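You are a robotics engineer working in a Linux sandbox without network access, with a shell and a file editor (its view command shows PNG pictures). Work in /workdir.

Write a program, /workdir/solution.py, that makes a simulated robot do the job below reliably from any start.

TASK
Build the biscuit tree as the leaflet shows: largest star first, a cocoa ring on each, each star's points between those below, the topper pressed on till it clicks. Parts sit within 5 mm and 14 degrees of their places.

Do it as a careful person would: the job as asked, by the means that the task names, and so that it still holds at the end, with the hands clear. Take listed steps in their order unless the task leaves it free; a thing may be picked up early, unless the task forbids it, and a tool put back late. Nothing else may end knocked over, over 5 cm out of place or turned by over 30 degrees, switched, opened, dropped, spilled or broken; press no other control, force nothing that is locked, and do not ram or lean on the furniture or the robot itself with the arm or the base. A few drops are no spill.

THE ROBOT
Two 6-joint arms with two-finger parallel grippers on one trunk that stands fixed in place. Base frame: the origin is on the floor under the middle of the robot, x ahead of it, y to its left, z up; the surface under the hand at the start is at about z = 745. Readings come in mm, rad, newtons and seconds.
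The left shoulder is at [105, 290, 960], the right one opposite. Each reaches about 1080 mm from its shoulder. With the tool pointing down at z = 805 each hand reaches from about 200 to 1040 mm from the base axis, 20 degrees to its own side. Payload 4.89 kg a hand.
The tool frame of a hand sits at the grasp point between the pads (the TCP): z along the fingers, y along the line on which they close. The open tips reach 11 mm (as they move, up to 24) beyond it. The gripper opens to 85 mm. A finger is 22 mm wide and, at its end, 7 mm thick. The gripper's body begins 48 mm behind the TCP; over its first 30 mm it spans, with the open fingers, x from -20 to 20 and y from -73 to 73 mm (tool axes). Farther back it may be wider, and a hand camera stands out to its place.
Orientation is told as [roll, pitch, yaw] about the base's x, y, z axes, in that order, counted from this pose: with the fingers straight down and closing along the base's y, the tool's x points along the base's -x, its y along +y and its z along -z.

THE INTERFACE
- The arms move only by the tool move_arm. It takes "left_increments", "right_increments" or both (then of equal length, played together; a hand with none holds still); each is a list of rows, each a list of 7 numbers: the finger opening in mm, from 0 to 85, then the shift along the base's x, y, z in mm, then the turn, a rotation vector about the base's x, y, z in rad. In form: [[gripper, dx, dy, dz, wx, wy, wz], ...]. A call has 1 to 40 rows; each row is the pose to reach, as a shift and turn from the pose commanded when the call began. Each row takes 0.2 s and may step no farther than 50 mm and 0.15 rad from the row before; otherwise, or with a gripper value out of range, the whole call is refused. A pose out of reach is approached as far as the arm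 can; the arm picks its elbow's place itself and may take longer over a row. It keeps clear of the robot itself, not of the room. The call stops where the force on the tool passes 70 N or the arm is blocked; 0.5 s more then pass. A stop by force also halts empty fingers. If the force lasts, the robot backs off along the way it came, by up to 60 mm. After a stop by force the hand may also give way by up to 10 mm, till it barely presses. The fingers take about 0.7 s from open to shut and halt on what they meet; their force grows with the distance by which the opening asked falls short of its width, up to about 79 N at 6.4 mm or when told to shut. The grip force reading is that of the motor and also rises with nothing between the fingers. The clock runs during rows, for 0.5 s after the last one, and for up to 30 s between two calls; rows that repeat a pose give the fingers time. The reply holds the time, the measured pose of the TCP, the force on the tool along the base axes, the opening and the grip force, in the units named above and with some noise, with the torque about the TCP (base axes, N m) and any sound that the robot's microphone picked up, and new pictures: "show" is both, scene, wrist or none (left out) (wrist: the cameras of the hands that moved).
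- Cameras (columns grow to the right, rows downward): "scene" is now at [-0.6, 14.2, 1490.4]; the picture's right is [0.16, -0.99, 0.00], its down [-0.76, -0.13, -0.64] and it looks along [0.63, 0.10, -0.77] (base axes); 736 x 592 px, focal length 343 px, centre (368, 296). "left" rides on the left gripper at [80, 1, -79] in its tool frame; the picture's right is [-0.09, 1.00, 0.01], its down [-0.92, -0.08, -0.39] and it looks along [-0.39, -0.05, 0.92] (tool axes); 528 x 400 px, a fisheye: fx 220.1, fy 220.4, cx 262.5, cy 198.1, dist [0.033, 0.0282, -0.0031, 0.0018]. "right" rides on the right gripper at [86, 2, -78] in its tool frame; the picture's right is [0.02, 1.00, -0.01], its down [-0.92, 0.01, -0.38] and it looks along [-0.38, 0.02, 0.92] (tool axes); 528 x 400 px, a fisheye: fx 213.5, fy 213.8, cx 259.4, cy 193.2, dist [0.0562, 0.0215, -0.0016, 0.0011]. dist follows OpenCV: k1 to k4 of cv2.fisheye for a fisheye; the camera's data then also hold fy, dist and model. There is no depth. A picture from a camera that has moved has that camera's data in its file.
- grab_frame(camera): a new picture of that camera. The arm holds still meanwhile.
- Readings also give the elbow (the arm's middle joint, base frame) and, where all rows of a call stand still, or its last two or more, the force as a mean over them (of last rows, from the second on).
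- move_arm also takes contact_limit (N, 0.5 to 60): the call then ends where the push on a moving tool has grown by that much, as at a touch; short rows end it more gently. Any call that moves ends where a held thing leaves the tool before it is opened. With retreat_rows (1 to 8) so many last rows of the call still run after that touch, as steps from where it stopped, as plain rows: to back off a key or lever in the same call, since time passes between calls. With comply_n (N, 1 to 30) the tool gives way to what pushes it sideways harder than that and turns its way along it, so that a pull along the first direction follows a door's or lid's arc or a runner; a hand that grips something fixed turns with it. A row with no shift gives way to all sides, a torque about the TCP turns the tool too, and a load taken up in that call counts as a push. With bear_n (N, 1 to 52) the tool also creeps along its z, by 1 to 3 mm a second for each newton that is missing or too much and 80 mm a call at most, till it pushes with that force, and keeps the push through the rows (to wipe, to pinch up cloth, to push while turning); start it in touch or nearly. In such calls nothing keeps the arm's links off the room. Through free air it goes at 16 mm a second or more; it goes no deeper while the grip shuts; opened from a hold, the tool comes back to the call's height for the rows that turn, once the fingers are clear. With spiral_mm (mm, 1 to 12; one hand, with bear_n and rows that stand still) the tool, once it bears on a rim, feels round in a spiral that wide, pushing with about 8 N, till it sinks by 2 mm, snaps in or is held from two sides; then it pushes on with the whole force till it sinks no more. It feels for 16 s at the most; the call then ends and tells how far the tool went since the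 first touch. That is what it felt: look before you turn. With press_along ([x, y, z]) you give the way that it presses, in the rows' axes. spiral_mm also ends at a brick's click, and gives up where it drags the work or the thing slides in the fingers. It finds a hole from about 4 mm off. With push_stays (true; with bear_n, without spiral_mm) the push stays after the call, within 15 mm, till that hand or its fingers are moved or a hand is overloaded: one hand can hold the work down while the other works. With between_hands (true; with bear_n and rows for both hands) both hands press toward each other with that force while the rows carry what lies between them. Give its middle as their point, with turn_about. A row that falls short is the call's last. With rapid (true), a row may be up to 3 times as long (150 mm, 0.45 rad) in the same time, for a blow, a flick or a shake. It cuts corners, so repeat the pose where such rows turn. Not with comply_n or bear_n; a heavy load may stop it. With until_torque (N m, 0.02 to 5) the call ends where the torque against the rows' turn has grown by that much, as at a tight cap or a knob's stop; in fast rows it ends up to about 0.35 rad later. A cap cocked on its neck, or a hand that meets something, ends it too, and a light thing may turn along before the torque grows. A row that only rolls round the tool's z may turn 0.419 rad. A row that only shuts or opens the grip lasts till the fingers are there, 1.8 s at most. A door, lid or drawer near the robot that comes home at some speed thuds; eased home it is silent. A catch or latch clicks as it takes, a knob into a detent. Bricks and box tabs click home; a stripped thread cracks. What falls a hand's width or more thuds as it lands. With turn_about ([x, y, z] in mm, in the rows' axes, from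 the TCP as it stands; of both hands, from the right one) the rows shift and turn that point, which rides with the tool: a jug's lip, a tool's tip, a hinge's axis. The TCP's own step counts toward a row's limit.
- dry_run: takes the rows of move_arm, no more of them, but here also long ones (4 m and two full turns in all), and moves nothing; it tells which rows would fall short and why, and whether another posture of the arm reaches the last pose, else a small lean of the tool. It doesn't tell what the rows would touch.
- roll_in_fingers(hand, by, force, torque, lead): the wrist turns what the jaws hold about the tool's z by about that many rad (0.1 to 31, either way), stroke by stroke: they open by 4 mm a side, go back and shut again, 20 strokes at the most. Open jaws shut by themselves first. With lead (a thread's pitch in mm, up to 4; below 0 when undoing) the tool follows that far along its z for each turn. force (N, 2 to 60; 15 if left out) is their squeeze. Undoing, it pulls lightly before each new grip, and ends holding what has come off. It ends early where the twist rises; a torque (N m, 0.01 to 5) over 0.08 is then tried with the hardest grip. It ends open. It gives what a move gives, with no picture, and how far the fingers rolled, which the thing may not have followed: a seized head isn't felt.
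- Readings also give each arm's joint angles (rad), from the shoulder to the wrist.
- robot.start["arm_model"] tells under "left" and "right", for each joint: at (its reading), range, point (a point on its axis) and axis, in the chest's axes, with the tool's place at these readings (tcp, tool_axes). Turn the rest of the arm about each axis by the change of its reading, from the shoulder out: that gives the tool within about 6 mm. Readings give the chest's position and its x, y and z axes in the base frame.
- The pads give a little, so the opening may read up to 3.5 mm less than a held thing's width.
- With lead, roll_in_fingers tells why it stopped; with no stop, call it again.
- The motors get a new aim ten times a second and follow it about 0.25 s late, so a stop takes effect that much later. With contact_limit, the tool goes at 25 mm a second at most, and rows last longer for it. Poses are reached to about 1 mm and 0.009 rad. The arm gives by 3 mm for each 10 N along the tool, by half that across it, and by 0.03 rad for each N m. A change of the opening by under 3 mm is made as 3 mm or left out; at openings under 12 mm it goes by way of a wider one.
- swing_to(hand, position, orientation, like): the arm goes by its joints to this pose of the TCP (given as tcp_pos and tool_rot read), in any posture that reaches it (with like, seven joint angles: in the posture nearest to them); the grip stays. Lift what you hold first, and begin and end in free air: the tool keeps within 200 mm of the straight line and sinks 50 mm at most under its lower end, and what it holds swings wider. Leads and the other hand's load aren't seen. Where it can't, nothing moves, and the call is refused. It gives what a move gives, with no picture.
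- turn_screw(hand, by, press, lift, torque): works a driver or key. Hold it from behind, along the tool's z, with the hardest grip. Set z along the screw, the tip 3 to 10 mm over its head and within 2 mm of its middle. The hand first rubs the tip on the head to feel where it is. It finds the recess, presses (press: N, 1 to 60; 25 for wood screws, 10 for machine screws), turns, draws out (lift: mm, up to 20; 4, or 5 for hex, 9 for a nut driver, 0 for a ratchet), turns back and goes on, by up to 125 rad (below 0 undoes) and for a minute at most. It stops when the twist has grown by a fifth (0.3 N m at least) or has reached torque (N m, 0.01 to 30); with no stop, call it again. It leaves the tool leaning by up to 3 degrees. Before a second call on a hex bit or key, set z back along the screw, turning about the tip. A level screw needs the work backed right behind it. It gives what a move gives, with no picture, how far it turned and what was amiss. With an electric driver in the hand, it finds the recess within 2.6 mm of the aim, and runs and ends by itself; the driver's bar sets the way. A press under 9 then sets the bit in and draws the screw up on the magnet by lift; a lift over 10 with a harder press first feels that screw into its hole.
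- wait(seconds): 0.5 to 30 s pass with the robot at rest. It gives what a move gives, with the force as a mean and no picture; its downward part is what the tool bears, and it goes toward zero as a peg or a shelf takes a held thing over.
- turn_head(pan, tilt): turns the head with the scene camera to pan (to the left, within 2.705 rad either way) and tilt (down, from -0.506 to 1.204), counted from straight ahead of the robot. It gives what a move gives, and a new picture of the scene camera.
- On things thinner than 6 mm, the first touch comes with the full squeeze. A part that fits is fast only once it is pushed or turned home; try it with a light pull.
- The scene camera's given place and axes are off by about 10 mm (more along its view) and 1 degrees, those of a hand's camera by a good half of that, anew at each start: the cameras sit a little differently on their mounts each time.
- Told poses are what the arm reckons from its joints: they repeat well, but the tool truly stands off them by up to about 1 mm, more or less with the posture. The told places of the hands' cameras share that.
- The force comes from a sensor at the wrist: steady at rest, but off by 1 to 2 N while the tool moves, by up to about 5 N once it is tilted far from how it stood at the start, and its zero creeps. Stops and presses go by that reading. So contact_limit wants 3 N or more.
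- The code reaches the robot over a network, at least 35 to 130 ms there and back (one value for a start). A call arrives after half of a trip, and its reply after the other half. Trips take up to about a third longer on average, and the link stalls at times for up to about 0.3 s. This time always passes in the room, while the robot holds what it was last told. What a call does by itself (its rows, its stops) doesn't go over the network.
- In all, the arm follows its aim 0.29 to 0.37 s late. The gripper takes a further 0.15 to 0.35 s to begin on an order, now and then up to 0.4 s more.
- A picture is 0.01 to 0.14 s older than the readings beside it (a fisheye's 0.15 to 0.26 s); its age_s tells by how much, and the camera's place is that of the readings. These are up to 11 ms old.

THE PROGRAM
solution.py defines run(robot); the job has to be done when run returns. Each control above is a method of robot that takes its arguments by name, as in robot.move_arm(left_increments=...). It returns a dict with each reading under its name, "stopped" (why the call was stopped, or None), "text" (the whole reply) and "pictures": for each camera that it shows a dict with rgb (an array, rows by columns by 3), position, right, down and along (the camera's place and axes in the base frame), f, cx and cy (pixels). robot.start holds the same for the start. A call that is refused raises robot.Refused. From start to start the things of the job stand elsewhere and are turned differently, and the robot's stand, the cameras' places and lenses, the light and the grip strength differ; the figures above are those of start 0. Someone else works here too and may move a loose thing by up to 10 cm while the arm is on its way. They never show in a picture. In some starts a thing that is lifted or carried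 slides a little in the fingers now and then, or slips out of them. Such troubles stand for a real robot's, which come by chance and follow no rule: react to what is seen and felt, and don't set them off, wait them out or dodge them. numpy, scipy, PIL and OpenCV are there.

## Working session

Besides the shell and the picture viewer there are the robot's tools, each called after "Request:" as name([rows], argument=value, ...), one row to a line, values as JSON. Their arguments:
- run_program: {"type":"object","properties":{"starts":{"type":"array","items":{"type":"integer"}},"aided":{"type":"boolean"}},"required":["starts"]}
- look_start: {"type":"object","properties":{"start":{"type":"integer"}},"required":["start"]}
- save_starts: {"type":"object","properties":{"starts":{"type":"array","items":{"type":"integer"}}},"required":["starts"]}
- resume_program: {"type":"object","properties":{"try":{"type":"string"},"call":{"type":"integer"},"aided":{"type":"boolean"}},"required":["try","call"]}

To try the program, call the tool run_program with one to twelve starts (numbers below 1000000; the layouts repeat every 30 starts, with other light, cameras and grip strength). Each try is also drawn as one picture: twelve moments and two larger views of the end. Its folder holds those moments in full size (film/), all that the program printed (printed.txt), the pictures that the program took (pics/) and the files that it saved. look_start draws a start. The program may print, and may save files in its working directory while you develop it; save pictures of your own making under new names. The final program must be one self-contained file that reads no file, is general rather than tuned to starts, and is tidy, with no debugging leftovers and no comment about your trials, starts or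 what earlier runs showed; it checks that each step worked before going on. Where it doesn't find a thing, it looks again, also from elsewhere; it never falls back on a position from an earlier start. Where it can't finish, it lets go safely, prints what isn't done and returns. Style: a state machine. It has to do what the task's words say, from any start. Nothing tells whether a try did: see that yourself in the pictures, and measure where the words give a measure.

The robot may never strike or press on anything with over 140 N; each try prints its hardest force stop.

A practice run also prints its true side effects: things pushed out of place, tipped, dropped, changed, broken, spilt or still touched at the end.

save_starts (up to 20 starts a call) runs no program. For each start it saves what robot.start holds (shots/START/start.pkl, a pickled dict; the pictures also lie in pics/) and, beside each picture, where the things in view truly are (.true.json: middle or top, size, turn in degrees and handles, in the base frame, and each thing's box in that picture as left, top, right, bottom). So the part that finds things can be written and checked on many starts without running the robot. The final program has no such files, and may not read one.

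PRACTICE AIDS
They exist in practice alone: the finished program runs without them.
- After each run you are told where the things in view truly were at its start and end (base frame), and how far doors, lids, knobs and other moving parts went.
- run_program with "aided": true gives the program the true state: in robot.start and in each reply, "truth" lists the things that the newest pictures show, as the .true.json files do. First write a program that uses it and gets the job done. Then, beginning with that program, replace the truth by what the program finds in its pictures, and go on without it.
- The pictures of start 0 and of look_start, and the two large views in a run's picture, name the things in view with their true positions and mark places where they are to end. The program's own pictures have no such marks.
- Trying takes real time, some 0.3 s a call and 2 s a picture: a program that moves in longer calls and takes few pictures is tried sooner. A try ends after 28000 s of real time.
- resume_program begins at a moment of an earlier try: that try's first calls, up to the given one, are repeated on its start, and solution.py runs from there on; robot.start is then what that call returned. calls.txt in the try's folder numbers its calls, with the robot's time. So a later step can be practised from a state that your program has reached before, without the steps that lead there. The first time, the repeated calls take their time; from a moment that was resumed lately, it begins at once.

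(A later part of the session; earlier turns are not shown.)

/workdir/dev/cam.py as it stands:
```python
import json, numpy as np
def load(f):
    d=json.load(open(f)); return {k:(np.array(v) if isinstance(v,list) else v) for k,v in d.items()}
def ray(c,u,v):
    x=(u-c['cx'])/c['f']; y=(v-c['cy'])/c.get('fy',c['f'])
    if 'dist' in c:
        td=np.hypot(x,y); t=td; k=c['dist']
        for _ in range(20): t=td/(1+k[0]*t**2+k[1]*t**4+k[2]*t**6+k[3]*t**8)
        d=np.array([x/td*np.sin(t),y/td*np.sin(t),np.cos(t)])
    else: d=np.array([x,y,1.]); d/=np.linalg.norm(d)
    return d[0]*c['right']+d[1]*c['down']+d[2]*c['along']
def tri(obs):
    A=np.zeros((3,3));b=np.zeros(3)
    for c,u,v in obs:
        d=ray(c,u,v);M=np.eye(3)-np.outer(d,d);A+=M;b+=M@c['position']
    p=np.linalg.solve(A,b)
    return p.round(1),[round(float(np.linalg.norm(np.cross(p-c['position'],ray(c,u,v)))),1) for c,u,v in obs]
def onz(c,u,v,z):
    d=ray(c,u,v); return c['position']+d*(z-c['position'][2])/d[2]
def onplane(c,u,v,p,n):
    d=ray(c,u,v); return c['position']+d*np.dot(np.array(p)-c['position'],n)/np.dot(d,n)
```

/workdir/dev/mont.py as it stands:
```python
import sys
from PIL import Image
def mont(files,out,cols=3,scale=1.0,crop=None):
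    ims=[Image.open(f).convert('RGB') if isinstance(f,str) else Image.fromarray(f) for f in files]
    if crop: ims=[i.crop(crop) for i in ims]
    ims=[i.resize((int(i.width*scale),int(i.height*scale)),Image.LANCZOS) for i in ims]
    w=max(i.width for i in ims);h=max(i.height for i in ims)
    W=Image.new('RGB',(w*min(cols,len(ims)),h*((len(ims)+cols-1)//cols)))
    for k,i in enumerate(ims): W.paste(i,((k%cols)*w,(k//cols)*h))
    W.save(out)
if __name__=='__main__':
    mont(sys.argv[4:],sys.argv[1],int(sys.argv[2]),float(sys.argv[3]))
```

```bash
cd /workdir; cat > dev/base.py <<'E'
import math, pickle, time
import numpy as np, cv2
from scipy.spatial.transform import Rotation as Rot
np.set_printoptions(suppress=True,precision=2)
DOWN = np.diag([-1.0, 1.0, -1.0])
rad=math.radians
def att(h, lean=0.0):
    return Rot.from_euler('yz',[lean,h-180],degrees=True).as_matrix() @ DOWN
def hv(h): return np.array([math.cos(rad(h)),math.sin(rad(h)),0])
def tipz(g): return 11+57.15*(math.sqrt(1-((g/2-5.7)/57.15)**2)-math.cos(rad(40.1)))
UP=np.array([0,0,1.])
LOG=[]
class Arm:
    def __init__(s, robot, side):
        s.robot, s.side = robot, side
        s.read(robot.start); s.cp, s.cR = s.p.copy(), s.R.copy(); s.g=min(85.0,s.gap); s.h=180; s.lean=0
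    def read(s, r):
        k=s.side
        s.p=np.array(r[k+'_tcp_pos'],float); s.R=Rot.from_euler('xyz',r[k+'_tool_rot']).as_matrix()@DOWN
        s.gap=r[k+'_finger_gap']; s.F=np.array(r[k+'_wrist_force']); s.gf=r[k+'_grasp_force']; s.q=r[k+'_joint angles']; s.last=r
    def go(s, p=None, h=None, lean=None, g=None, step=40, hold=1, v=False, **kw):
        p=s.cp if p is None else np.array(p,float); h=s.h if h is None else h; lean=s.lean if lean is None else lean
        if g is not None: s.g=g
        d=p-s.cp; R=att(h,lean)
        n=max(1,math.ceil(np.linalg.norm(d)/step),math.ceil(math.hypot(h-s.h,lean-s.lean)/7))
        rows=[[s.g,*(d*i/n),*Rot.from_matrix(att(s.h+(h-s.h)*i/n,s.lean+(lean-s.lean)*i/n)@s.cR.T).as_rotvec()] for i in range(1,n+1)]
        rows+= [rows[-1]]*hold
        r=s.robot.move_arm(**{s.side+'_increments':[[float(x) for x in q] for q in rows]},**kw)
        s.read(r); s.h,s.lean=h,lean
        if r['stopped']: s.cp,s.cR=s.p.copy(),s.R.copy()
        else: s.cp,s.cR=p.copy(),R.copy()
        snd=[l for l in r['text'].split('\n') if 'sound' in l or 'heard' in l or 'micro' in l]
        if v or r['stopped'] or snd or np.linalg.norm(s.p-p)>2: print(v,s.side,'t',r['clock'],'p',s.p,'err',np.round(s.p-p,1),round(np.linalg.norm(Rot.from_matrix(R@s.R.T).as_rotvec()),3),'gap',s.gap,'gf',s.gf,'F',s.F,'stop',r['stopped'],snd)
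        return r
    def snap(s, tag='', cam=None):
        cam=cam or s.side
        r=s.robot.grab_frame(camera=cam)
        LOG.append(dict(tag=tag,side=cam,pic=r['pictures'][cam],p=s.p.copy(),R=s.R.copy(),gap=s.gap,truth=r.get('truth')))
        return r
def save():
    pickle.dump(LOG,open('log.pkl','wb'))
E
cat > dev/e2.py <<'E'
def run(robot):
    L,R=Arm(robot,'left'),Arm(robot,'right')
    t0=time.time()
    try:
        L.go([560,230,1050],180,0,g=27)
        R.go([560,110,1050],90,70,v=1); R.snap('hand side')
        print(L.p,L.R)
        L.go([560,260,1050],270,0); R.snap('hand front')
        L.go([560,450,1050],180,0)
        R.go([430,120,1000],180,0)
        for g in (85,52,27,0):
            R.go([430,120,785],g=g,hold=5)
            r=R.go([430,120,750],step=1,contact_limit=4,v=1)
        print(r['text'],r.keys())
        R.go([430,120,830],g=27)
        for lean in (20,40,55):
            R.go([430,140,800],70,lean)
            R.go([430,140,780])
            R.go([430,140,750],step=1,contact_limit=4,v=1); print(R.q)
            R.go([430,140,800])
        R.go([430,140,1000])
        R.go([563,50,965],90,42); R.snap('short')
        R.go([563,110,965],90,42); R.snap('near')
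        R.go([563,147,965],90,42); R.snap('over')
        R.go([563,147,965],90,56); R.snap('over')
        print(time.time()-t0)
    finally: save()
E
cat dev/base.py dev/e2.py > solution.py
```

```text
(no output)
```

Request:
run_program(starts=[0], aided=true)

```text
start 0: the program ran to its end; ended at 83 s after 37 calls; force stops 0; side effects: none; picture: runs/004_start0/film.png
truly, at the start (base frame, mm): iced star biscuit middle [623.0, 549.0, 787.0], turned -12.0 degrees; cocoa ring biscuit middle [398.0, 566.0, 787.0], turned -83.0 degrees; iced star biscuit middle [513.0, 402.0, 787.0], turned 41.0 degrees; cocoa ring biscuit middle [405.0, 505.0, 787.0], turned -83.0 degrees; iced star biscuit middle [673.0, -102.0, 787.0], turned 55.0 degrees; cocoa ring biscuit middle [412.0, 443.0, 787.0], turned -83.0 degrees; iced star biscuit middle [644.0, 408.0, 787.0], turned -22.0 degrees; cocoa ring biscuit middle [424.0, 339.0, 787.0], turned -83.0 degrees; iced star biscuit middle [494.0, 548.0, 787.0], turned -111.0 degrees; cocoa ring biscuit middle [456.0, -111.0, 787.0], turned -78.0 degrees; iced star biscuit middle [576.0, -209.0, 787.0], turned -179.0 degrees; cocoa ring biscuit middle [468.0, -168.0, 787.0], turned -78.0 degrees; iced star biscuit middle [552.0, -108.0, 787.0], turned -165.0 degrees; cocoa ring biscuit middle [479.0, -224.0, 787.0], turned -78.0 degrees; iced star biscuit middle [699.0, -209.0, 787.0], turned 83.0 degrees; cocoa ring biscuit middle [491.0, -281.0, 787.0], turned -78.0 degrees
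truly, at the end (base frame, mm): iced star biscuit middle [623.0, 549.0, 787.0], turned -12.0 degrees; cocoa ring biscuit middle [398.0, 566.0, 787.0], turned -83.0 degrees; iced star biscuit middle [513.0, 402.0, 787.0], turned 41.0 degrees; cocoa ring biscuit middle [405.0, 505.0, 787.0], turned -83.0 degrees; iced star biscuit middle [673.0, -102.0, 787.0], turned 55.0 degrees; cocoa ring biscuit middle [412.0, 443.0, 787.0], turned -83.0 degrees; iced star biscuit middle [644.0, 408.0, 787.0], turned -22.0 degrees; cocoa ring biscuit middle [424.0, 339.0, 787.0], turned -83.0 degrees; iced star biscuit middle [494.0, 548.0, 787.0], turned -111.0 degrees; cocoa ring biscuit middle [456.0, -111.0, 787.0], turned -78.0 degrees; iced star biscuit middle [576.0, -209.0, 787.0], turned -179.0 degrees; cocoa ring biscuit middle [468.0, -168.0, 787.0], turned -78.0 degrees; iced star biscuit middle [552.0, -108.0, 787.0], turned -165.0 degrees; cocoa ring biscuit middle [479.0, -224.0, 787.0], turned -78.0 degrees; iced star biscuit middle [699.0, -209.0, 787.0], turned 83.0 degrees; cocoa ring biscuit middle [491.0, -281.0, 787.0], turned -78.0 degrees
s was asked; the commanded pose now lies on the row's line, as far along as the tool got []
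clock: 48.4
left_tcp_pos: [559.6, 450.3, 1049.8]
left_tool_rot: [-0.002, 0.004, 0.0]
left_wrist_force: [-0.1, 0.2, 0.5]
left_ft_torque: [-0.03, 0.01, -0.02]
left_finger_gap: 27.7
left_grasp_force: 0.0
left_joint angles: [-0.332, 0.005, 0.0, 1.805, 1.806, 1.569, -0.332]
left_elbow: [63.9, 414.1, 1385.2]
right_tcp_pos: [430.2, 119.6, 768.1]
right_tool_rot: [0.0, 0.0, 0.0]
right_wrist_force: [0.2, 0.3, 1.1]
right_ft_torque: [-0.05, 0.05, 0.01]
right_finger_gap: 0.0
right_grasp_force: 57.9
right_joint angles: [0.764, 0.679, 0.0, 1.689, 2.368, 1.571, 0.764]
right_elbow: [248.0, -230.1, 1291.0]
right joints allow a turn about the tool's z of: [2.269, -3.665]
chest position: [0.1, 0.1, 959.9]
chest axes: [[1.0, 0.0, 0.0], [0.0, 1.0, 0.0], [0.0, 0.0, 1.0]]
head pan, tilt: [0.164, 0.874]
stopped in row 19 (right hand): the force on the tool changed by as much as was asked; the commanded pose now lies on the row's line, as far along as the tool got dict_keys(['stopped', 'text', 'clock', 'left_tcp_pos', 'left_tool_rot', 'left_wrist_force', 'left_ft_torque', 'left_finger_gap', 'left_grasp_force', 'left_joint angles', 'left_elbow', 'right_tcp_pos', 'right_tool_rot', 'right_wrist_force', 'right_ft_torque', 'right_finger_gap', 'right_grasp_force', 'right_joint angles', 'right_elbow', "right joints allow a turn about the tool's z of", 'chest position', 'chest axes', 'head pan, tilt', 'stopped in row 19 (right hand)', 'truth', 'pictures'])
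1 right t 58.4 p [429.5 139.7 770.5] err [-0.5 -0.3 20.5] 0.007 gap 27.0 gf 0.1 F [0.7 0.3 1. ] stop stopped in row 14 (right hand): the force on the tool changed by as much as was asked; the commanded pose now lies on the row's line, as far along as the tool got []
[0.73, 0.667, 0.0, 1.887, 2.862, 1.415, 2.674]
1 right t 65.7 p [430.3 140.4 769.6] err [ 0.3  0.4 19.6] 0.004 gap 27.0 gf 0.0 F [2.3 0.8 0.8] stop stopped in row 15 (right hand): the force on the tool changed by as much as was asked; the commanded pose now lies on the row's line, as far along as the tool got []
[0.658, 0.763, 0.0, 2.046, 3.428, 1.218, 2.695]
1 right t 73.4 p [429.8 139.5 766.8] err [-0.2 -0.5 16.8] 0.005 gap 27.0 gf 0.1 F [2.6 0.4 0.7] stop stopped in row 17 (right hand): the force on the tool changed by as much as was asked; the commanded pose now lies on the row's line, as far along as the tool got []
[0.606, 0.92, 0.0, 2.073, 3.852, 1.075, 2.752]
54.10412883758545
```

```bash
cd /workdir; D=$(ls -d runs/* | tail -1); head -c 2500 $D/printed.txt; python3 dev/mont.py v/a.png 3 1 $(ls $D/pics/*.png | grep -v scene | grep -v 000_)
```

```text
1 right t 6.5 p [ 559.7  110.1 1050.4] err [-0.3  0.1  0.4] 0.002 gap 85.1 gf 0.0 F [ 3.5 -0.3 -1.1] stop None []
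[ 560.   229.7 1049.7] [[-1.  0. -0.]
 [ 0.  1.  0.]
 [ 0.  0. -1.]]
1 right t 28.4 p [430.4 119.9 755.2] err [ 0.4 -0.1  5.2] 0.003 gap 85.1 gf 0.1 F [0.1 0.3 1.2] stop stopped in row 34 (right hand): the force on the tool changed by as much as was asked; the commanded pose now lies on the row's line, as far along as the tool got []
1 right t 35.6 p [429.9 120.1 764.8] err [-0.1  0.1 14.8] 0.0 gap 52.4 gf 0.0 F [-0.1  0.2  1.1] stop stopped in row 23 (right hand): the force on the tool changed by as much as was asked; the commanded pose now lies on the row's line, as far along as the tool got []
1 right t 42.0 p [430.  120.4 768.1] err [ 0.   0.4 18.1] 0.0 gap 27.4 gf 0.0 F [0.1 0.  0.9] stop stopped in row 20 (right hand): the force on the tool changed by as much as was asked; the commanded pose now lies on the row's line, as far along as the tool got []
1 right t 48.4 p [430.2 119.6 768.1] err [ 0.2 -0.4 18.1] 0.0 gap 0.0 gf 57.9 F [0.2 0.3 1.1] stop stopped in row 19 (right hand): the force on the tool changed by as much as was asked; the commanded pose now lies on the row's line, as far along as the tool got []
clock: 48.4
left_tcp_pos: [559.6, 450.3, 1049.8]
left_tool_rot: [-0.002, 0.004, 0.0]
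left_wrist_force: [-0.1, 0.2, 0.5]
left_ft_torque: [-0.03, 0.01, -0.02]
left_finger_gap: 27.7
left_grasp_force: 0.0
left_joint angles: [-0.332, 0.005, 0.0, 1.805, 1.806, 1.569, -0.332]
left_elbow: [63.9, 414.1, 1385.2]
right_tcp_pos: [430.2, 119.6, 768.1]
right_tool_rot: [0.0, 0.0, 0.0]
right_wrist_force: [0.2, 0.3, 1.1]
right_ft_torque: [-0.05, 0.05, 0.01]
right_finger_gap: 0.0
right_grasp_force: 57.9
right_joint angles: [0.764, 0.679, 0.0, 1.689, 2.368, 1.571, 0.764]
right_elbow: [248.0, -230.1, 1291.0]
right joints allow a turn about the tool's z of: [2.269, -3.665]
chest position: [0.1, 0.1, 959.9]
chest axes: [[1.0, 0.0, 0.0], [0.0, 1.0, 0.0], [0.0, 0.0, 1.0]]
head pan, tilt: [0.164, 0.874]
stopped in row 19 (right hand): the force on the tool changed by as much as was asked; the commanded pose now lies on the row's line, as far along as the tool got dict_keys(['stopped', 'text', 'clock', 'left_tcp_pos', 'left_tool_rot', 'left_wrist_force', 'left_ft_torque', 'left_finger_gap', 'left_grasp_force', 'left_joint angles', 'left_elbow', 'right_tcp_pos', 'right_tool_rot', 'right_wrist_force', 'right_ft_torque', 'right_finger_gap', 'right_grasp_force',
```

View /workdir/v/a.png

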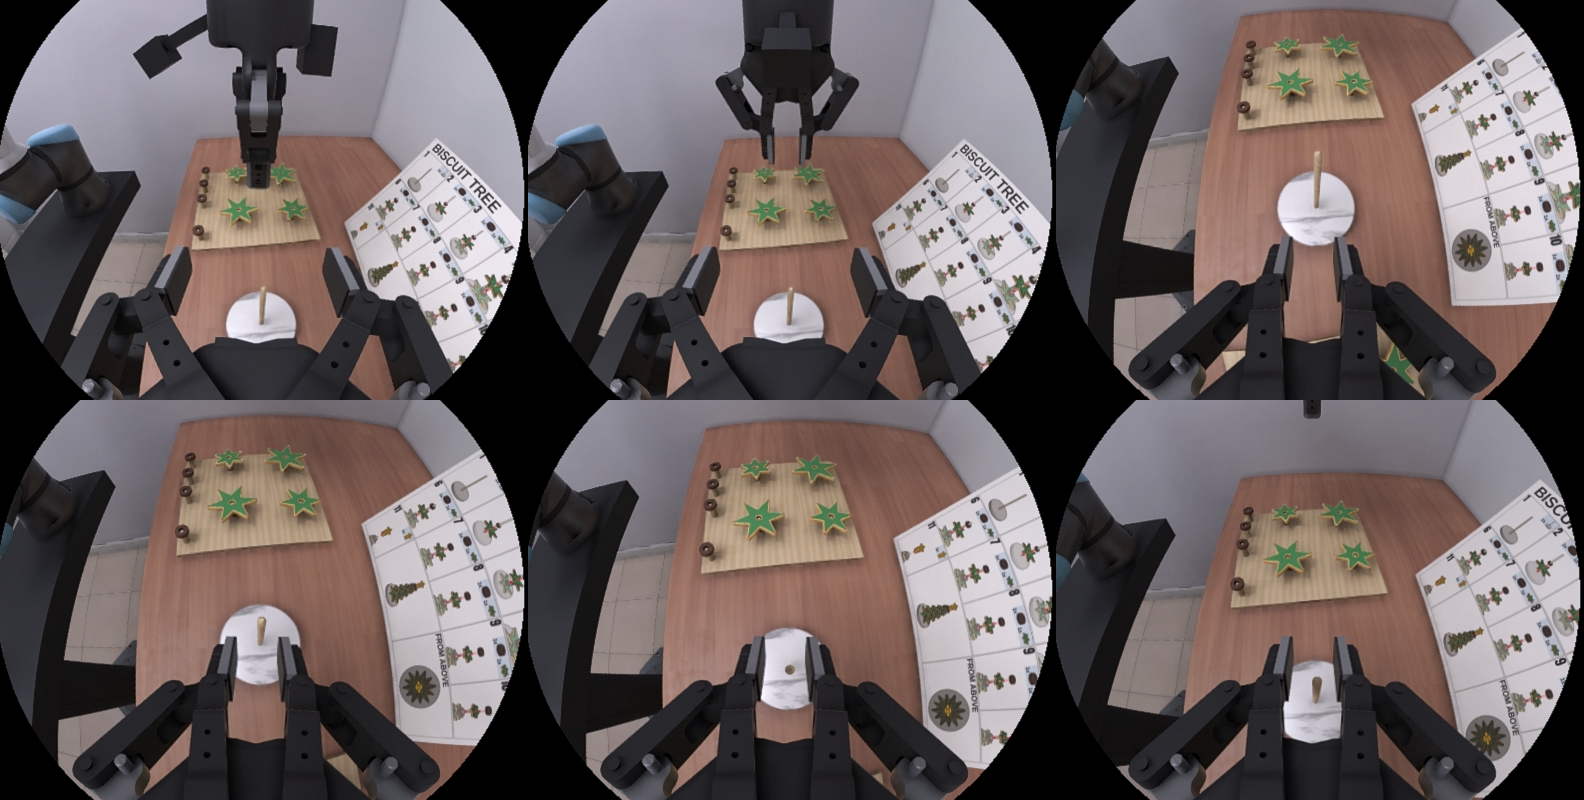

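```bash
cd /workdir/dev; python3 - <<'E'
from cam import *
import cv2
P='../runs/004_start0/pics/'
import glob
f=sorted(glob.glob(P+'*_right.json'))
c=load(f[1])
o=onplane(c,258,150,[560,230,1050],[0,1,0]);print(o)
for nm,xy in dict(c1=(133,55),c2=(151,78),c3=(182,57),c4=(156,35),b1=(300,74),b2=(332,76),b3=(338,28),body1=(212,46),body2=(207,0),body3=(312,0)).items(): print(nm,(onplane(c,*xy,[560,230-(14 if nm[0]=='c' else 20 if nm[1] in '123' else 0),1050],[0,1,0])-[560,230,1050]).round(1))
print('tip',onplane(c,258,188,[560,230-20,1050],[0,1,0])-[560,230,1050])
c=load(f[2])
for nm,xy in dict(b1=(236,50),b2=(282,50),b3=(237,28),k1=(187,82),k2=(332,80)).items(): print(nm,(onplane(c,*xy,[560,260-(55 if nm[0]=='b' else 10),1050],[0,1,0])-[560,260,1050]).round(1))
E
cd ..; cat > dev/e3.py <<'E'
def corner_tcp(pt,h,lean,g):
    return np.array(pt)-att(h,lean)@np.array([-11,0,tipz(g)])
def run(robot):
    L,R=Arm(robot,'left'),Arm(robot,'right')
    T=robot.start['truth']
    def tr(r,i):
        t=[x for x in r['truth'] if x['name']==T[i]['name']]
        t=r['truth'][i]
        return t['centre'],t['yaw'],t['tilt']
    try:
        for i,A,h0,mode in [(0,L,270,'tips'),(2,L,270,'notch'),(8,L,270,'tips'),(7,L,290,'ring'),(10,R,80,'tips'),(12,R,80,'tips'),(14,R,80,'across'),(4,R,80,'notch')]:
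            t=T[i]; c=np.array(t['centre']); Rr=t['size'][0]/0.866/2
            lean=42
            # point directions: yaw+30 mod 60
            if mode in('tips','across'): a=t['yaw']
            elif mode=='notch': a=t['yaw']+30
            else: a=h0
            h=h0+(a-h0+30)%60-30
            back,w,deep={'tips':(0.866*Rr-1,Rr,2),'across':(0,2*Rr,2),'ring':(0,27,0),'notch':(2,0.85*2*Rr,8)}[mode]
            pt=c-hv(h)*back; pt[2]=783-deep
            p=corner_tcp(pt,h,lean,w)
            A.go(p+[0,0,100],h,lean,g=min(85,w+12))
            A.go(p+[0,0,20])
            A.go(p,step=5,contact_limit=4)
            print('---',i,mode,'w',round(w,1),t['centre'],t['yaw'])
            g=w+2
            while True:
                g-=3.1
                r=A.go(g=g,hold=3); print('  g',round(g,1),'gap',A.gap,'gf',A.gf,A.F,tr(r,i))
                if A.gf>12 or g<w-25: break
            r=A.go(p+[0,0,60]); r=A.snap(mode); print('  lifted',A.gap,A.gf,A.F,tr(r,i))
            A.go(p+[0,0,160],h+20); r=A.go(p+[0,0,30],h);  print('  shaken',A.gap,A.gf,tr(r,i))
            A.go(p+[0,0,1],step=5); r=A.go(g=min(85,w+12),hold=4); print('  back',tr(r,i))
            A.go(p+[0,0,100])
    finally: save()
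E
cat dev/base.py dev/e3.py > solution.py
```

```text
[ 563.98642191  230.         1060.1455361 ]
c1 [-82.8 -14.   97.5]
c2 [-72.4 -14.   79.7]
c3 [-47.4 -14.   91.8]
c4 [-63.5 -14.  108.2]
b1 [ 29.7 -20.   81. ]
b2 [ 51.2 -20.   81.7]
b3 [ 50.3 -20.  112.5]
body1 [-29.6   0.   96.5]
body2 [-31.3   0.  127.9]
body3 [ 36.9   0.  129.4]
tip [  4.45303187 -20.         -16.89010297]
b1 [-10.4 -55.   95.6]
b2 [ 16.7 -55.   96.2]
b3 [ -9.6 -55.  108.5]
k1 [-57.1 -10.   66.7]
k2 [ 65.6 -10.   71.1]
```

Request:
run_program(starts=[0], aided=true)

```text
start 0: the program ran to its end; ended at 204 s after 122 calls; force stops 0; side effects: tree star broken; tree star broken; tree ring broken; tree star broken; tree star broken; tree star broken; picture: runs/005_start0/film.png
truly, at the start (base frame, mm): iced star biscuit middle [623.0, 549.0, 787.0], turned -12.0 degrees; cocoa ring biscuit middle [398.0, 566.0, 787.0], turned -83.0 degrees; iced star biscuit middle [513.0, 402.0, 787.0], turned 41.0 degrees; cocoa ring biscuit middle [405.0, 505.0, 787.0], turned -83.0 degrees; iced star biscuit middle [673.0, -102.0, 787.0], turned 55.0 degrees; cocoa ring biscuit middle [412.0, 443.0, 787.0], turned -83.0 degrees; iced star biscuit middle [644.0, 408.0, 787.0], turned -22.0 degrees; cocoa ring biscuit middle [424.0, 339.0, 787.0], turned -83.0 degrees; iced star biscuit middle [494.0, 548.0, 787.0], turned -111.0 degrees; cocoa ring biscuit middle [456.0, -111.0, 787.0], turned -78.0 degrees; iced star biscuit middle [576.0, -209.0, 787.0], turned -179.0 degrees; cocoa ring biscuit middle [468.0, -168.0, 787.0], turned -78.0 degrees; iced star biscuit middle [552.0, -108.0, 787.0], turned -165.0 degrees; cocoa ring biscuit middle [479.0, -224.0, 787.0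], turned -78.0 degrees; iced star biscuit middle [699.0, -209.0, 787.0], turned 83.0 degrees; cocoa ring biscuit middle [491.0, -281.0, 787.0], turned -78.0 degrees
truly, at the end (base frame, mm): iced star biscuit middle [-10294.0, 23606.0, -59996.0], turned -12.0 degrees; cocoa ring biscuit middle [392.0, 556.0, 787.0], turned -87.0 degrees; iced star biscuit middle [495.0, 386.0, 787.0], turned 38.0 degrees; cocoa ring biscuit middle [395.0, 494.0, 787.0], turned -87.0 degrees; iced star biscuit middle [674.0, -99.0, 787.0], turned 55.0 degrees; cocoa ring biscuit middle [398.0, 432.0, 787.0], turned -87.0 degrees; iced star biscuit middle [627.0, 381.0, 787.0], turned -26.0 degrees; cocoa ring biscuit middle [-10821.0, 30586.0, -59996.0], turned -94.0 degrees; iced star biscuit middle [-10897.0, 31584.0, -59996.0], turned -112.0 degrees; cocoa ring biscuit middle [456.0, -110.0, 787.0], turned -78.0 degrees; iced star biscuit middle [577.0, -208.0, 787.0], turned -179.0 degrees; cocoa ring biscuit middle [468.0, -167.0, 787.0], turned -78.0 degrees; iced star biscuit middle [552.0, -106.0, 787.0], turned -165.0 degrees; cocoa ring biscuit middle [480.0, -223.0, 787.0], turned -78.0 degrees; iced star biscuit middle [699.0, -206.0, 787.0], turned 83.0 degrees; cocoa ring biscuit middle [492.0, -280.0, 787.0], turned -78.0 degrees
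 0)
  shaken 0.0 62.9 ([-10821.0, 30586.0, -59996.0], -94.0, 0)
  back ([-10821.0, 30586.0, -59996.0], -94.0, 0)
--- 10 tips w 33.5 [576.0, -209.0, 787.0] -179.0
False right t 128.3 p [ 558.7 -240.5  806.2] err [-0.1 -0.5  0.5] 0.003 gap 36.5 gf 30.6 F [ 1.8  0.3 -0.2] stop None ['heard: crash']
  g 32.4 gap 36.5 gf 30.6 [ 1.8  0.3 -0.2] ([576.0, -209.0, 787.0], -179.0, 0)
  lifted 36.5 29.9 [ 2.1  0.5 -1.1] ([576.0, -209.0, 847.0], -179.0, 0)
  shaken 36.5 30.1 ([576.0, -209.0, 817.0], -180.0, 0)
  back ([576.0, -209.0, 787.0], -179.0, 0)
--- 12 tips w 29.4 [552.0, -108.0, 787.0] -165.0
False right t 145.3 p [ 543.8 -139.6  806. ] err [ 0.1 -0.5  0. ] 0.004 gap 32.3 gf 34.0 F [1.8 0.2 0.2] stop None ['heard: crash']
  g 28.3 gap 32.3 gf 34.0 [1.8 0.2 0.2] ([552.0, -107.0, 787.0], -165.0, 0)
  lifted 32.3 33.9 [ 2.2  0.3 -1.1] ([553.0, -107.0, 847.0], -165.0, 0)
  shaken 32.3 34.1 ([552.0, -107.0, 818.0], -165.0, 0)
  back ([552.0, -107.0, 787.0], -165.0, 0)
--- 14 across w 52.0 [699.0, -209.0, 787.0] 83.0
  g 50.9 gap 51.3 gf 0.0 [ 2.  -0.2  0.4] ([699.0, -209.0, 787.0], 83.0, 0)
False right t 166.6 p [ 698.6 -214.9  803.9] err [ 0.3 -0.3  0.1] 0.004 gap 49.0 gf 9.2 F [ 2.3 -0.1  0.1] stop None ['heard: crash']
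  g 47.8 gap 49.0 gf 9.2 [ 2.3 -0.1  0.1] ([699.0, -209.0, 787.0], 83.0, 0)
  g 44.7 gap 49.0 gf 41.7 [2.3 0.  0.2] ([699.0, -208.0, 787.0], 83.0, 0)
  lifted 49.0 41.6 [ 2.3  0.2 -1. ] ([699.0, -208.0, 844.0], 83.0, 0)
  shaken 49.0 42.0 ([699.0, -208.0, 815.0], 83.0, 0)
  back ([699.0, -208.0, 787.0], 83.0, 0)
--- 4 notch w 76.6 [673.0, -102.0, 787.0] 55.0
  g 75.5 gap 76.0 gf 0.1 [ 2.8  0.2 -0.1] ([673.0, -102.0, 787.0], 55.0, 0)
  g 72.4 gap 71.8 gf 0.1 [2.7 0.2 0. ] ([673.0, -102.0, 787.0], 55.0, 0)
  g 69.3 gap 69.2 gf 0.1 [2.9 0.1 0.1] ([673.0, -101.0, 787.0], 55.0, 0)
  g 66.2 gap 68.0 gf 9.1 [2.5 0.1 2.8] ([673.0, -101.0, 787.0], 55.0, 1)
False right t 192.3 p [ 672.6 -105.7  794.7] err [-0.1 -0.4  1.8] 0.003 gap 67.3 gf 37.6 F [ 2.  -0.4  4. ] stop None ['heard: crash']
  g 63.1 gap 67.3 gf 37.6 [ 2.  -0.4  4. ] ([673.0, -101.0, 787.0], 55.0, 2)
  lifted 65.4 9.4 [ 2.5  0.2 -1.1] ([673.0, -99.0, 844.0], 54.0, 9)
  shaken 65.4 9.4 ([673.0, -99.0, 813.0], 55.0, 9)
False right t 199.9 p [ 672.5 -105.7  797.8] err [-0.2 -0.4  3.9] 0.003 gap 65.4 gf 10.0 F [ 0.2 -0.2  9. ] stop None []
False right t 202.4 p [ 672.6 -105.9  797.8] err [-0.1 -0.6  3.9] 0.003 gap 85.1 gf 0.0 F [ 2.4  0.2 -0.3] stop None []
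  back ([674.0, -99.0, 787.0], 55.0, 0)
```

```bash
cd /workdir; D=$(ls -d runs/* | tail -1); head -c 3300 $D/printed.txt; python3 - <<E
import sys,glob; sys.path.insert(0,'dev')
from mont import mont
mont([f for f in sorted(glob.glob('$D/pics/*.png')) if '000_' not in f],'v/a.png',4,1.5,(130,80,400,340))
E
```

```text
--- 0 tips w 52.5 [623.0, 549.0, 787.0] -12.0
False left t 9.6 p [607.2 596.5 803.3] err [-0.3 -0.2 -0.4] 0.003 gap 51.3 gf 0.0 F [-0.4 -0.3  0. ] stop None ['heard: crash']
  g 51.4 gap 51.3 gf 0.0 [-0.4 -0.3  0. ] ([-10294.0, 23606.0, -59996.0], -12.0, 0)
  g 48.3 gap 48.3 gf 0.1 [-0.4 -0.2 -0.1] ([-10294.0, 23606.0, -59996.0], -12.0, 0)
  g 45.2 gap 45.2 gf 0.0 [-0.6 -0.1  0. ] ([-10294.0, 23606.0, -59996.0], -12.0, 0)
  g 42.1 gap 42.6 gf 0.0 [-0.5 -0.4 -0.1] ([-10294.0, 23606.0, -59996.0], -12.0, 0)
  g 39.0 gap 39.1 gf 0.0 [-0.4 -0.2 -0.1] ([-10294.0, 23606.0, -59996.0], -12.0, 0)
  g 35.9 gap 36.5 gf 0.1 [-0.5 -0.2 -0.1] ([-10294.0, 23606.0, -59996.0], -12.0, 0)
  g 32.8 gap 33.1 gf 0.2 [-0.6 -0.2 -0.1] ([-10294.0, 23606.0, -59996.0], -12.0, 0)
  g 29.7 gap 30.4 gf 0.0 [-0.7 -0.4 -0.1] ([-10294.0, 23606.0, -59996.0], -12.0, 0)
  g 26.6 gap 26.2 gf 0.2 [-0.6 -0.2  0.1] ([-10294.0, 23606.0, -59996.0], -12.0, 0)
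  lifted 26.2 0.0 [-0.7 -0.5 -0.5] ([-10294.0, 23606.0, -59996.0], -12.0, 0)
  shaken 26.2 0.0 ([-10294.0, 23606.0, -59996.0], -12.0, 0)
  back ([-10294.0, 23606.0, -59996.0], -12.0, 0)
--- 2 notch w 82.4 [513.0, 402.0, 787.0] 41.0
  g 81.3 gap 81.3 gf 0.0 [ 0.5 -0.1  0.2] ([513.0, 402.0, 787.0], 41.0, 0)
  g 78.2 gap 78.3 gf 0.0 [0.5 0.1 0.3] ([513.0, 402.0, 787.0], 41.0, 0)
  g 75.1 gap 75.2 gf 0.0 [0.5 0.  0.2] ([513.0, 402.0, 787.0], 41.0, 0)
  g 72.0 gap 73.0 gf 2.5 [0.5 0.2 0.8] ([513.0, 402.0, 787.0], 41.0, 1)
  g 68.9 gap 71.4 gf 15.2 [0.3 0.  3.4] ([513.0, 401.0, 787.0], 41.0, 2)
False left t 47.2 p [512.9 403.9 850.9] err [-0.7  0.1 -0.4] 0.005 gap 68.8 gf 0.1 F [ 0.  -0.3 -0.3] stop stopped in row 3 (left hand): the held thing left the tool; the commanded pose is now the measured one []
  lifted 68.8 0.1 [ 0.  -0.3 -0.3] ([512.0, 403.0, 787.0], 39.0, 1)
  shaken 68.8 0.1 ([512.0, 402.0, 787.0], 39.0, 0)
False left t 52.8 p [513.6 404.2 794.8] err [-0.   0.4  2.5] 0.005 gap 69.5 gf 5.2 F [0.2 0.7 7.9] stop None []
False left t 55.5 p [513.6 404.3 795. ] err [-0.   0.5  2.7] 0.005 gap 85.1 gf 0.0 F [ 0.6 -0.1 -0.2] stop None []
  back ([512.0, 402.0, 787.0], 41.0, 0)
--- 8 tips w 37.5 [494.0, 548.0, 787.0] -111.0
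False left t 63.2 p [508.3 583.8 805.8] err [ 0.4 -0.3  0.4] 0.004 gap 35.3 gf 0.0 F [ 0.8 -0.1  0.1] stop stopped in row 1 (left hand): the held thing left the tool; the commanded pose is now the measured one ['heard: crash']
  g 36.4 gap 35.3 gf 0.0 [ 0.8 -0.1  0.1] ([-10897.0, 31584.0, -59996.0], -112.0, 0)
  g 33.3 gap 33.1 gf 0.1 [ 0.8 -0.1  0. ] ([-10897.0, 31584.0, -59996.0], -112.0, 0)
  g 30.2 gap 30.0 gf 0.1 [ 0.7 -0.3  0.1] ([-10897.0, 31584.0, -59996.0], -112.0, 0)
  g 27.1 gap 27.4 gf 0.0 [ 0.7 -0.3  0.2] ([-10897.0, 31584.0, -59996.0], -112.0, 0)
  g 24.0 gap 23.9 gf 0.1 [0.5 0.  0. ] ([-10897.0, 31584.0, -59996.0], -112.0, 0)
  g 20.9 gap 21.3 gf 0.0 [ 0.6 -0.4  0.1] ([-10897.0, 31584.0, -59996.0], -112.0, 0)
  g 17.8 gap 17.9 gf 0.1 [ 0.5 -0.2  0.3] ([-10897.0, 31584.0, -59996.0], -112.0, 0)
  g 14.7 gap 15.2 gf 0.1 [ 0.7 -0.2  0.1] ([-10897.0, 31584.0, -59996.0], -112.0, 0)
  g 11.6 gap 12.2 gf 0.1 [ 0.6 -0.3  0. ] ([-10897.0, 31584.0, -59996.0], -112.0, 0)
  lifted 12.2 0.1 [ 0.8 -0.2 -0.3] ([-10897.0, 31584.0, -59996.0], -112.0, 0)
  shaken 12.2 0.0 ([-10897.0, 31584.0, -59996.0], -112.0, 0)
```

View /workdir/v/a.png

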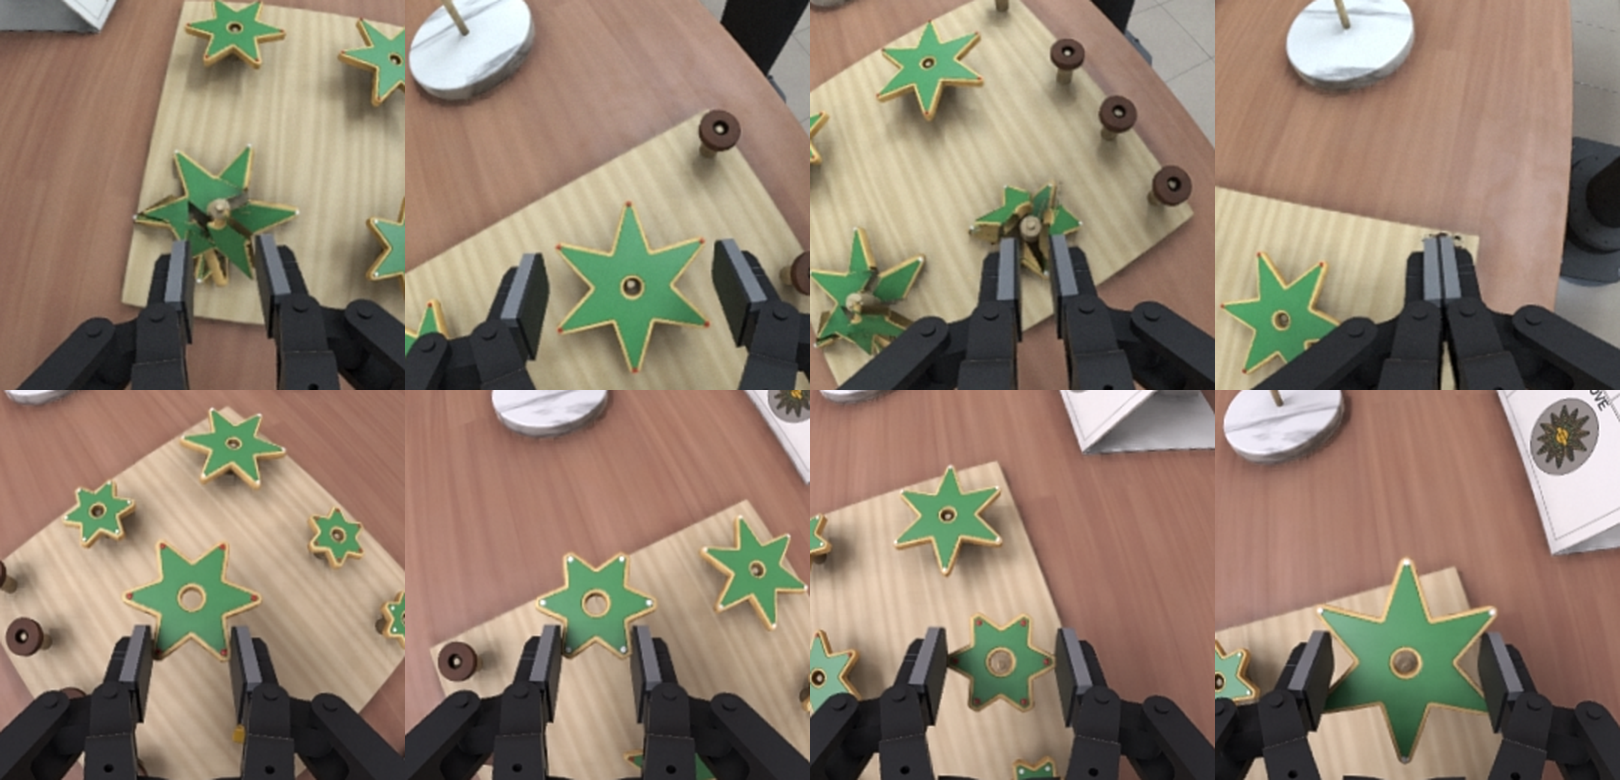

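```bash
cd /workdir; D=$(ls -d runs/* | tail -1); grep -A8 -B4 -- '--- 7' $D/printed.txt | cut -c1-330; tail -5 $D/printed.txt | cut -c1-200
```

```text
  g 11.6 gap 12.2 gf 0.1 [ 0.6 -0.3  0. ] ([-10897.0, 31584.0, -59996.0], -112.0, 0)
  lifted 12.2 0.1 [ 0.8 -0.2 -0.3] ([-10897.0, 31584.0, -59996.0], -112.0, 0)
  shaken 12.2 0.0 ([-10897.0, 31584.0, -59996.0], -112.0, 0)
  back ([-10897.0, 31584.0, -59996.0], -112.0, 0)
--- 7 ring w 27 [424.0, 339.0, 787.0] -83.0
  g 25.9 gap 25.8 gf 0.0 [-0.7 -0.2 -0.6] ([424.0, 338.0, 787.0], -84.0, 0)
False left t 94.9 p [421.8 347.  808.6] err [0.5 0.7 0.5] 0.005 gap 21.3 gf 1.2 F [ 1.   1.3 -0.2] stop stopped in row 4 (left hand): the held thing left the tool; the commanded pose is now the measured one ['heard: crash']
  g 22.8 gap 21.3 gf 1.2 [ 1.   1.3 -0.2] ([-10821.0, 30586.0, -59996.0], -94.0, 0)
  g 19.7 gap 21.3 gf 0.4 [-0.4  0.1 -0.5] ([-10821.0, 30586.0, -59996.0], -94.0, 0)
  g 16.6 gap 17.1 gf 0.9 [0.6 0.5 0.4] ([-10821.0, 30586.0, -59996.0], -94.0, 0)
  g 13.5 gap 13.7 gf 2.3 [-1.1  2.2  4.5] ([-10821.0, 30586.0, -59996.0], -94.0, 0)
False left t 101.5 p [421.6 348.4 810.9] err [-0.2  1.4  2.3] 0.008 gap 11.0 gf 3.0 F [-0.5  2.8  7.1] stop None []
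  g 10.4 gap 11.0 gf 3.0 [-0.5  2.8  7.1] ([-10821.0, 30586.0, -59996.0], -94.0, 0)
  lifted 65.4 9.4 [ 2.5  0.2 -1.1] ([673.0, -99.0, 844.0], 54.0, 9)
  shaken 65.4 9.4 ([673.0, -99.0, 813.0], 55.0, 9)
False right t 199.9 p [ 672.5 -105.7  797.8] err [-0.2 -0.4  3.9] 0.003 gap 65.4 gf 10.0 F [ 0.2 -0.2  9. ] stop None []
False right t 202.4 p [ 672.6 -105.9  797.8] err [-0.1 -0.6  3.9] 0.003 gap 85.1 gf 0.0 F [ 2.4  0.2 -0.3] stop None []
  back ([674.0, -99.0, 787.0], 55.0, 0)
```

```bash
cd /workdir; cat >> dev/base.py <<'E'
def corner_tcp(pt,h,lean,g):
    return np.array(pt)-att(h,lean)@np.array([-11,0,tipz(g)])
def jaw(A,g,n=1,**kw):
    r=A.robot.move_arm(**{A.side+'_increments':[[float(x),0,0,0,0,0,0] for x in (g if isinstance(g,list) else [g]*n)]},**kw); A.read(r); A.g=g[-1] if isinstance(g,list) else g
    return 'crash' in r['text']
E
cat > dev/e4.py <<'E'
def run(robot):
    L,R=Arm(robot,'left'),Arm(robot,'right')
    T=robot.start['truth']
    out=[]
    for g in np.arange(26,24.4,-0.1):
        jaw(R,g+3.3); a=R.gap; jaw(R,g); b=R.gap; t=R.last['clock']
        out.append(f'{g:.1f}:{a-g-3.3:+.1f}/{b-g:+.1f}')
    print('air',' '.join(out),t)
    for i,A,h0,mode in [(9,R,80,'ring'),(11,R,80,'ring'),(7,L,290,'ring'),(0,L,270,'tips'),(8,L,270,'tips'),(10,R,80,'across'),(12,R,80,'tips'),(14,R,80,'across'),(4,R,80,'notch0')]:
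        t=T[i]; c=np.array(t['centre']); Rr=t['size'][0]/0.866/2
        lean=42
        if mode in('tips','across'): a=t['yaw']
        elif mode=='notch0': a=t['yaw']+30; lean=0
        else: a=h0
        h=h0+(a-h0+30)%60-30
        back,w,deep={'tips':(0.866*Rr-2,Rr+4,2),'across':(0,t['size'][1]+1,2),'ring':(0,26.5,0),'notch0':(11,68,2)}[mode]
        pt=c-hv(h)*back; pt[2]=783-deep
        p=corner_tcp(pt,h,lean,w)
        A.go(p+[0,0,70],h,lean,g=min(85,w+12))
        A.go(p,step=15)
        g=w; out=[]
        while g>w-12:
            jaw(A,g+3.3); cr=jaw(A,g); out.append(f'{g:.1f}:{A.gap}/{A.gf}')
            if cr or A.gf>60: break
            g-=0.25 if (A.gf>0.5 or mode!='notch0') else 0.6
        print('---',i,mode,round(Rr,1),' '.join(out),'CRASH' if cr else '')
        jaw(A,min(85,w+12))
        A.go(p+[0,0,70])
E
cat dev/base.py dev/e4.py > solution.py
```

```text
(no output)
```

Request:
run_program(starts=[0], aided=true)

```text
start 0: the program ran to its end; ended at 531 s after 322 calls; force stops 0; side effects: tree star broken; tree star broken; tree ring broken; tree star broken; tree ring broken; tree star broken; picture: runs/006_start0/film.png
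truly, at the start (base frame, mm): iced star biscuit middle [623.0, 549.0, 787.0], turned -12.0 degrees; cocoa ring biscuit middle [398.0, 566.0, 787.0], turned -83.0 degrees; iced star biscuit middle [513.0, 402.0, 787.0], turned 41.0 degrees; cocoa ring biscuit middle [405.0, 505.0, 787.0], turned -83.0 degrees; iced star biscuit middle [673.0, -102.0, 787.0], turned 55.0 degrees; cocoa ring biscuit middle [412.0, 443.0, 787.0], turned -83.0 degrees; iced star biscuit middle [644.0, 408.0, 787.0], turned -22.0 degrees; cocoa ring biscuit middle [424.0, 339.0, 787.0], turned -83.0 degrees; iced star biscuit middle [494.0, 548.0, 787.0], turned -111.0 degrees; cocoa ring biscuit middle [456.0, -111.0, 787.0], turned -78.0 degrees; iced star biscuit middle [576.0, -209.0, 787.0], turned -179.0 degrees; cocoa ring biscuit middle [468.0, -168.0, 787.0], turned -78.0 degrees; iced star biscuit middle [552.0, -108.0, 787.0], turned -165.0 degrees; cocoa ring biscuit middle [479.0, -224.0, 787.0], turned -78.0 degrees; iced star biscuit middle [699.0, -209.0, 787.0], turned 83.0 degrees; cocoa ring biscuit middle [491.0, -281.0, 787.0], turned -78.0 degrees
truly, at the end (base frame, mm): iced star biscuit middle [626.0, 551.0, 787.0], turned -8.0 degrees; cocoa ring biscuit middle [401.0, 567.0, 787.0], turned -83.0 degrees; iced star biscuit middle [516.0, 404.0, 787.0], turned 41.0 degrees; cocoa ring biscuit middle [408.0, 506.0, 787.0], turned -83.0 degrees; iced star biscuit middle [673.0, -102.0, 787.0], turned 55.0 degrees; cocoa ring biscuit middle [415.0, 444.0, 787.0], turned -83.0 degrees; iced star biscuit middle [648.0, 411.0, 787.0], turned -22.0 degrees; cocoa ring biscuit middle [-10821.0, 30586.0, -59996.0], turned -92.0 degrees; iced star biscuit middle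 [496.0, 549.0, 787.0], turned -109.0 degrees; cocoa ring biscuit middle [-10972.0, 32581.0, -59996.0], turned -78.0 degrees; iced star biscuit middle [576.0, -210.0, 787.0], turned -179.0 degrees; cocoa ring biscuit middle [-11123.0, 34575.0, -59996.0], turned -78.0 degrees; iced star biscuit middle [552.0, -109.0, 787.0], turned -164.0 degrees; cocoa ring biscuit middle [479.0, -226.0, 787.0], turned -78.0 degrees; iced star biscuit middle [700.0, -209.0, 787.0], turned 83.0 degrees; cocoa ring biscuit middle [491.0, -282.0, 787.0], turned -78.0 degrees
air 26.0:+0.0/-0.2 25.9:+0.1/-0.1 25.8:+0.2/+0.0 25.7:+0.3/+0.1 25.6:+0.4/-0.5 25.5:+0.5/-0.4 25.4:+0.6/-0.3 25.3:-0.5/-0.2 25.2:-0.4/-0.1 25.1:-0.3/+0.0 25.0:-0.2/+0.1 24.9:-0.1/+0.2 24.8:+0.0/+0.3 24.7:+0.1/+0.4 24.6:+0.2/-0.7 24.5:+0.3/-0.6 24.4:+0.4/-0.5 56.2
--- 9 ring 15.6 26.5:25.8/0.0 26.2:25.8/0.0 26.0:25.8/0.0 25.8:25.8/0.1 25.5:25.1/0.2 25.2:25.1/0.1 25.0:25.1/0.1 24.8:25.1/0.1 24.5:24.7/4.6 24.2:24.7/1.0 24.0:24.7/5.6 23.8:24.7/7.3 23.5:24.7/7.9 23.2:23.2/0.0 CRASH
--- 11 ring 15.6 26.5:25.8/0.0 26.2:25.8/0.1 26.0:26.2/0.0 25.8:26.2/0.0 25.5:25.1/0.0 25.2:25.1/0.0 25.0:25.1/0.0 24.8:25.1/0.0 24.5:24.7/3.4 24.2:24.7/1.1 24.0:24.7/6.0 23.8:24.7/7.2 23.5:24.7/7.6 23.2:23.6/2.6 CRASH
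--- 7 ring 15.6 26.5:25.8/0.0 26.2:25.8/0.0 26.0:25.8/0.1 25.8:25.8/0.0 25.5:25.8/4.1 25.2:25.8/1.6 25.0:24.7/0.1 24.8:24.7/0.7 24.5:24.7/0.5 24.2:24.7/5.9 24.0:24.7/7.3 23.8:24.7/7.2 23.5:20.5/0.0 CRASH
--- 0 tips 52.5 56.5:56.2/0.1 56.3:56.2/0.1 56.0:56.2/0.1 55.8:56.2/0.1 55.5:55.5/0.1 55.3:55.5/0.0 55.0:55.5/0.0 54.8:55.5/0.1 54.5:55.1/3.2 54.3:55.1/1.0 54.0:55.1/4.9 53.8:55.1/7.0 53.5:55.1/7.5 53.3:55.1/7.8 53.0:55.1/9.9 CRASH
--- 8 tips 37.5 41.5:41.0/0.0 41.3:41.0/0.0 41.0:41.0/0.0 40.8:41.0/0.1 40.5:40.3/0.1 40.3:40.3/0.0 40.0:40.3/0.0 39.8:40.3/0.0 39.5:39.9/2.8 39.3:39.9/0.4 39.0:39.9/5.1 38.8:39.9/6.6 38.5:39.9/7.3 38.3:39.9/7.2 38.0:39.9/7.6 37.8:39.9/10.0 CRASH
--- 10 across 33.5 68.0:68.8/0.1 67.8:67.6/0.1 67.5:67.6/0.0 67.2:67.6/0.1 67.0:67.6/0.1 66.8:67.3/1.0 66.5:67.3/0.9 66.2:67.3/0.7 66.0:67.3/4.8 65.8:67.3/6.6 65.5:67.3/7.4 65.2:67.3/7.8 65.0:67.3/7.4 64.8:66.9/10.0 CRASH
--- 12 tips 29.4 33.4:33.1/0.1 33.2:33.1/0.0 32.9:33.1/0.1 32.7:33.1/0.2 32.4:32.7/2.0 32.2:32.7/0.6 31.9:32.7/5.0 31.7:32.7/2.1 31.4:32.7/5.6 31.2:32.7/7.1 30.9:32.7/7.6 30.7:32.7/10.2 CRASH
--- 14 across 26.0 50.0:49.8/0.1 49.8:49.8/0.0 49.5:49.8/0.2 49.2:49.8/0.1 49.0:49.0/2.4 48.8:49.0/0.4 48.5:49.0/5.6 48.2:49.0/7.4 48.0:49.0/8.0 47.8:49.0/7.8 47.5:49.0/9.9 CRASH
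--- 4 notch0 45.0 68.0:67.6/0.1 67.4:67.6/0.0 66.8:66.9/0.1 66.2:66.9/0.1 65.6:65.7/0.2 65.0:65.0/0.0 64.4:65.0/0.1 63.8:63.5/0.2 63.2:63.5/0.0 62.6:62.7/0.1 62.0:61.9/1.6 61.8:61.9/0.3 61.2:61.9/5.3 60.9:61.9/6.8 60.7:61.9/7.1 60.4:61.9/7.8 60.2:61.6/7.6 CRASH
```

```bash
cd /workdir; cat > dev/e5.py <<'E'
def run(robot):
    L,R=Arm(robot,'left'),Arm(robot,'right')
    T=robot.start['truth']; t0=time.time()
    print('size',T[0]['size'])
    for i,A,h0,mode,dl in [(9,R,80,'ring',22.5),(11,R,80,'ring',17),(13,R,80,'ring',10),(15,R,80,'ring',4),(7,L,290,'ring',22.5),(5,L,290,'ring',14),(0,L,270,'tips',0),(14,R,80,'tips',0)]:
        t=T[i]; c=np.array(t['centre']); Rr=t['size'][0]/0.866/2
        lean=42
        if mode=='tips': h=h0+(t['yaw']-h0+30)%60-30
        else: h=h0+(t['yaw']+dl-h0+22.5)%45-22.5
        back,w,deep={'tips':(0.866*Rr-2,Rr+4,2),'ring':(0,T[0]['size'][1]/105*26.7*math.cos(rad(dl))+0.5,0)}[mode]
        pt=c-hv(h)*back; pt[2]=c[2]-4.3-deep
        p=corner_tcp(pt,h,lean,w)
        A.go(p+[0,0,50],h,lean,g=min(85,w+12))
        A.go(p,step=15)
        g=w; out=[]
        while g>w-6:
            cr=jaw(A,[g+3.3,g]); s=f'{g:.1f}:{A.gap}/{A.gf}'
            if A.gf>0.3 and not cr:
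                r=robot.wait(seconds=1.0); A.read(r); cr='crash' in r['text']; s+=f'>{A.gap}/{A.gf}'
            out.append(s+f"[{A.last['truth'][i]['yaw']-t['yaw']:.0f}]")
            if cr or A.gf>60: break
            g-=0.4
        print('---',i,mode,dl,' '.join(out),'CRASH' if cr else '')
        jaw(A,min(85,w+12))
        A.go(p+[0,0,50])
    print(time.time()-t0)
E
cat dev/base.py dev/e5.py > solution.py
```

```text
(no output)
```

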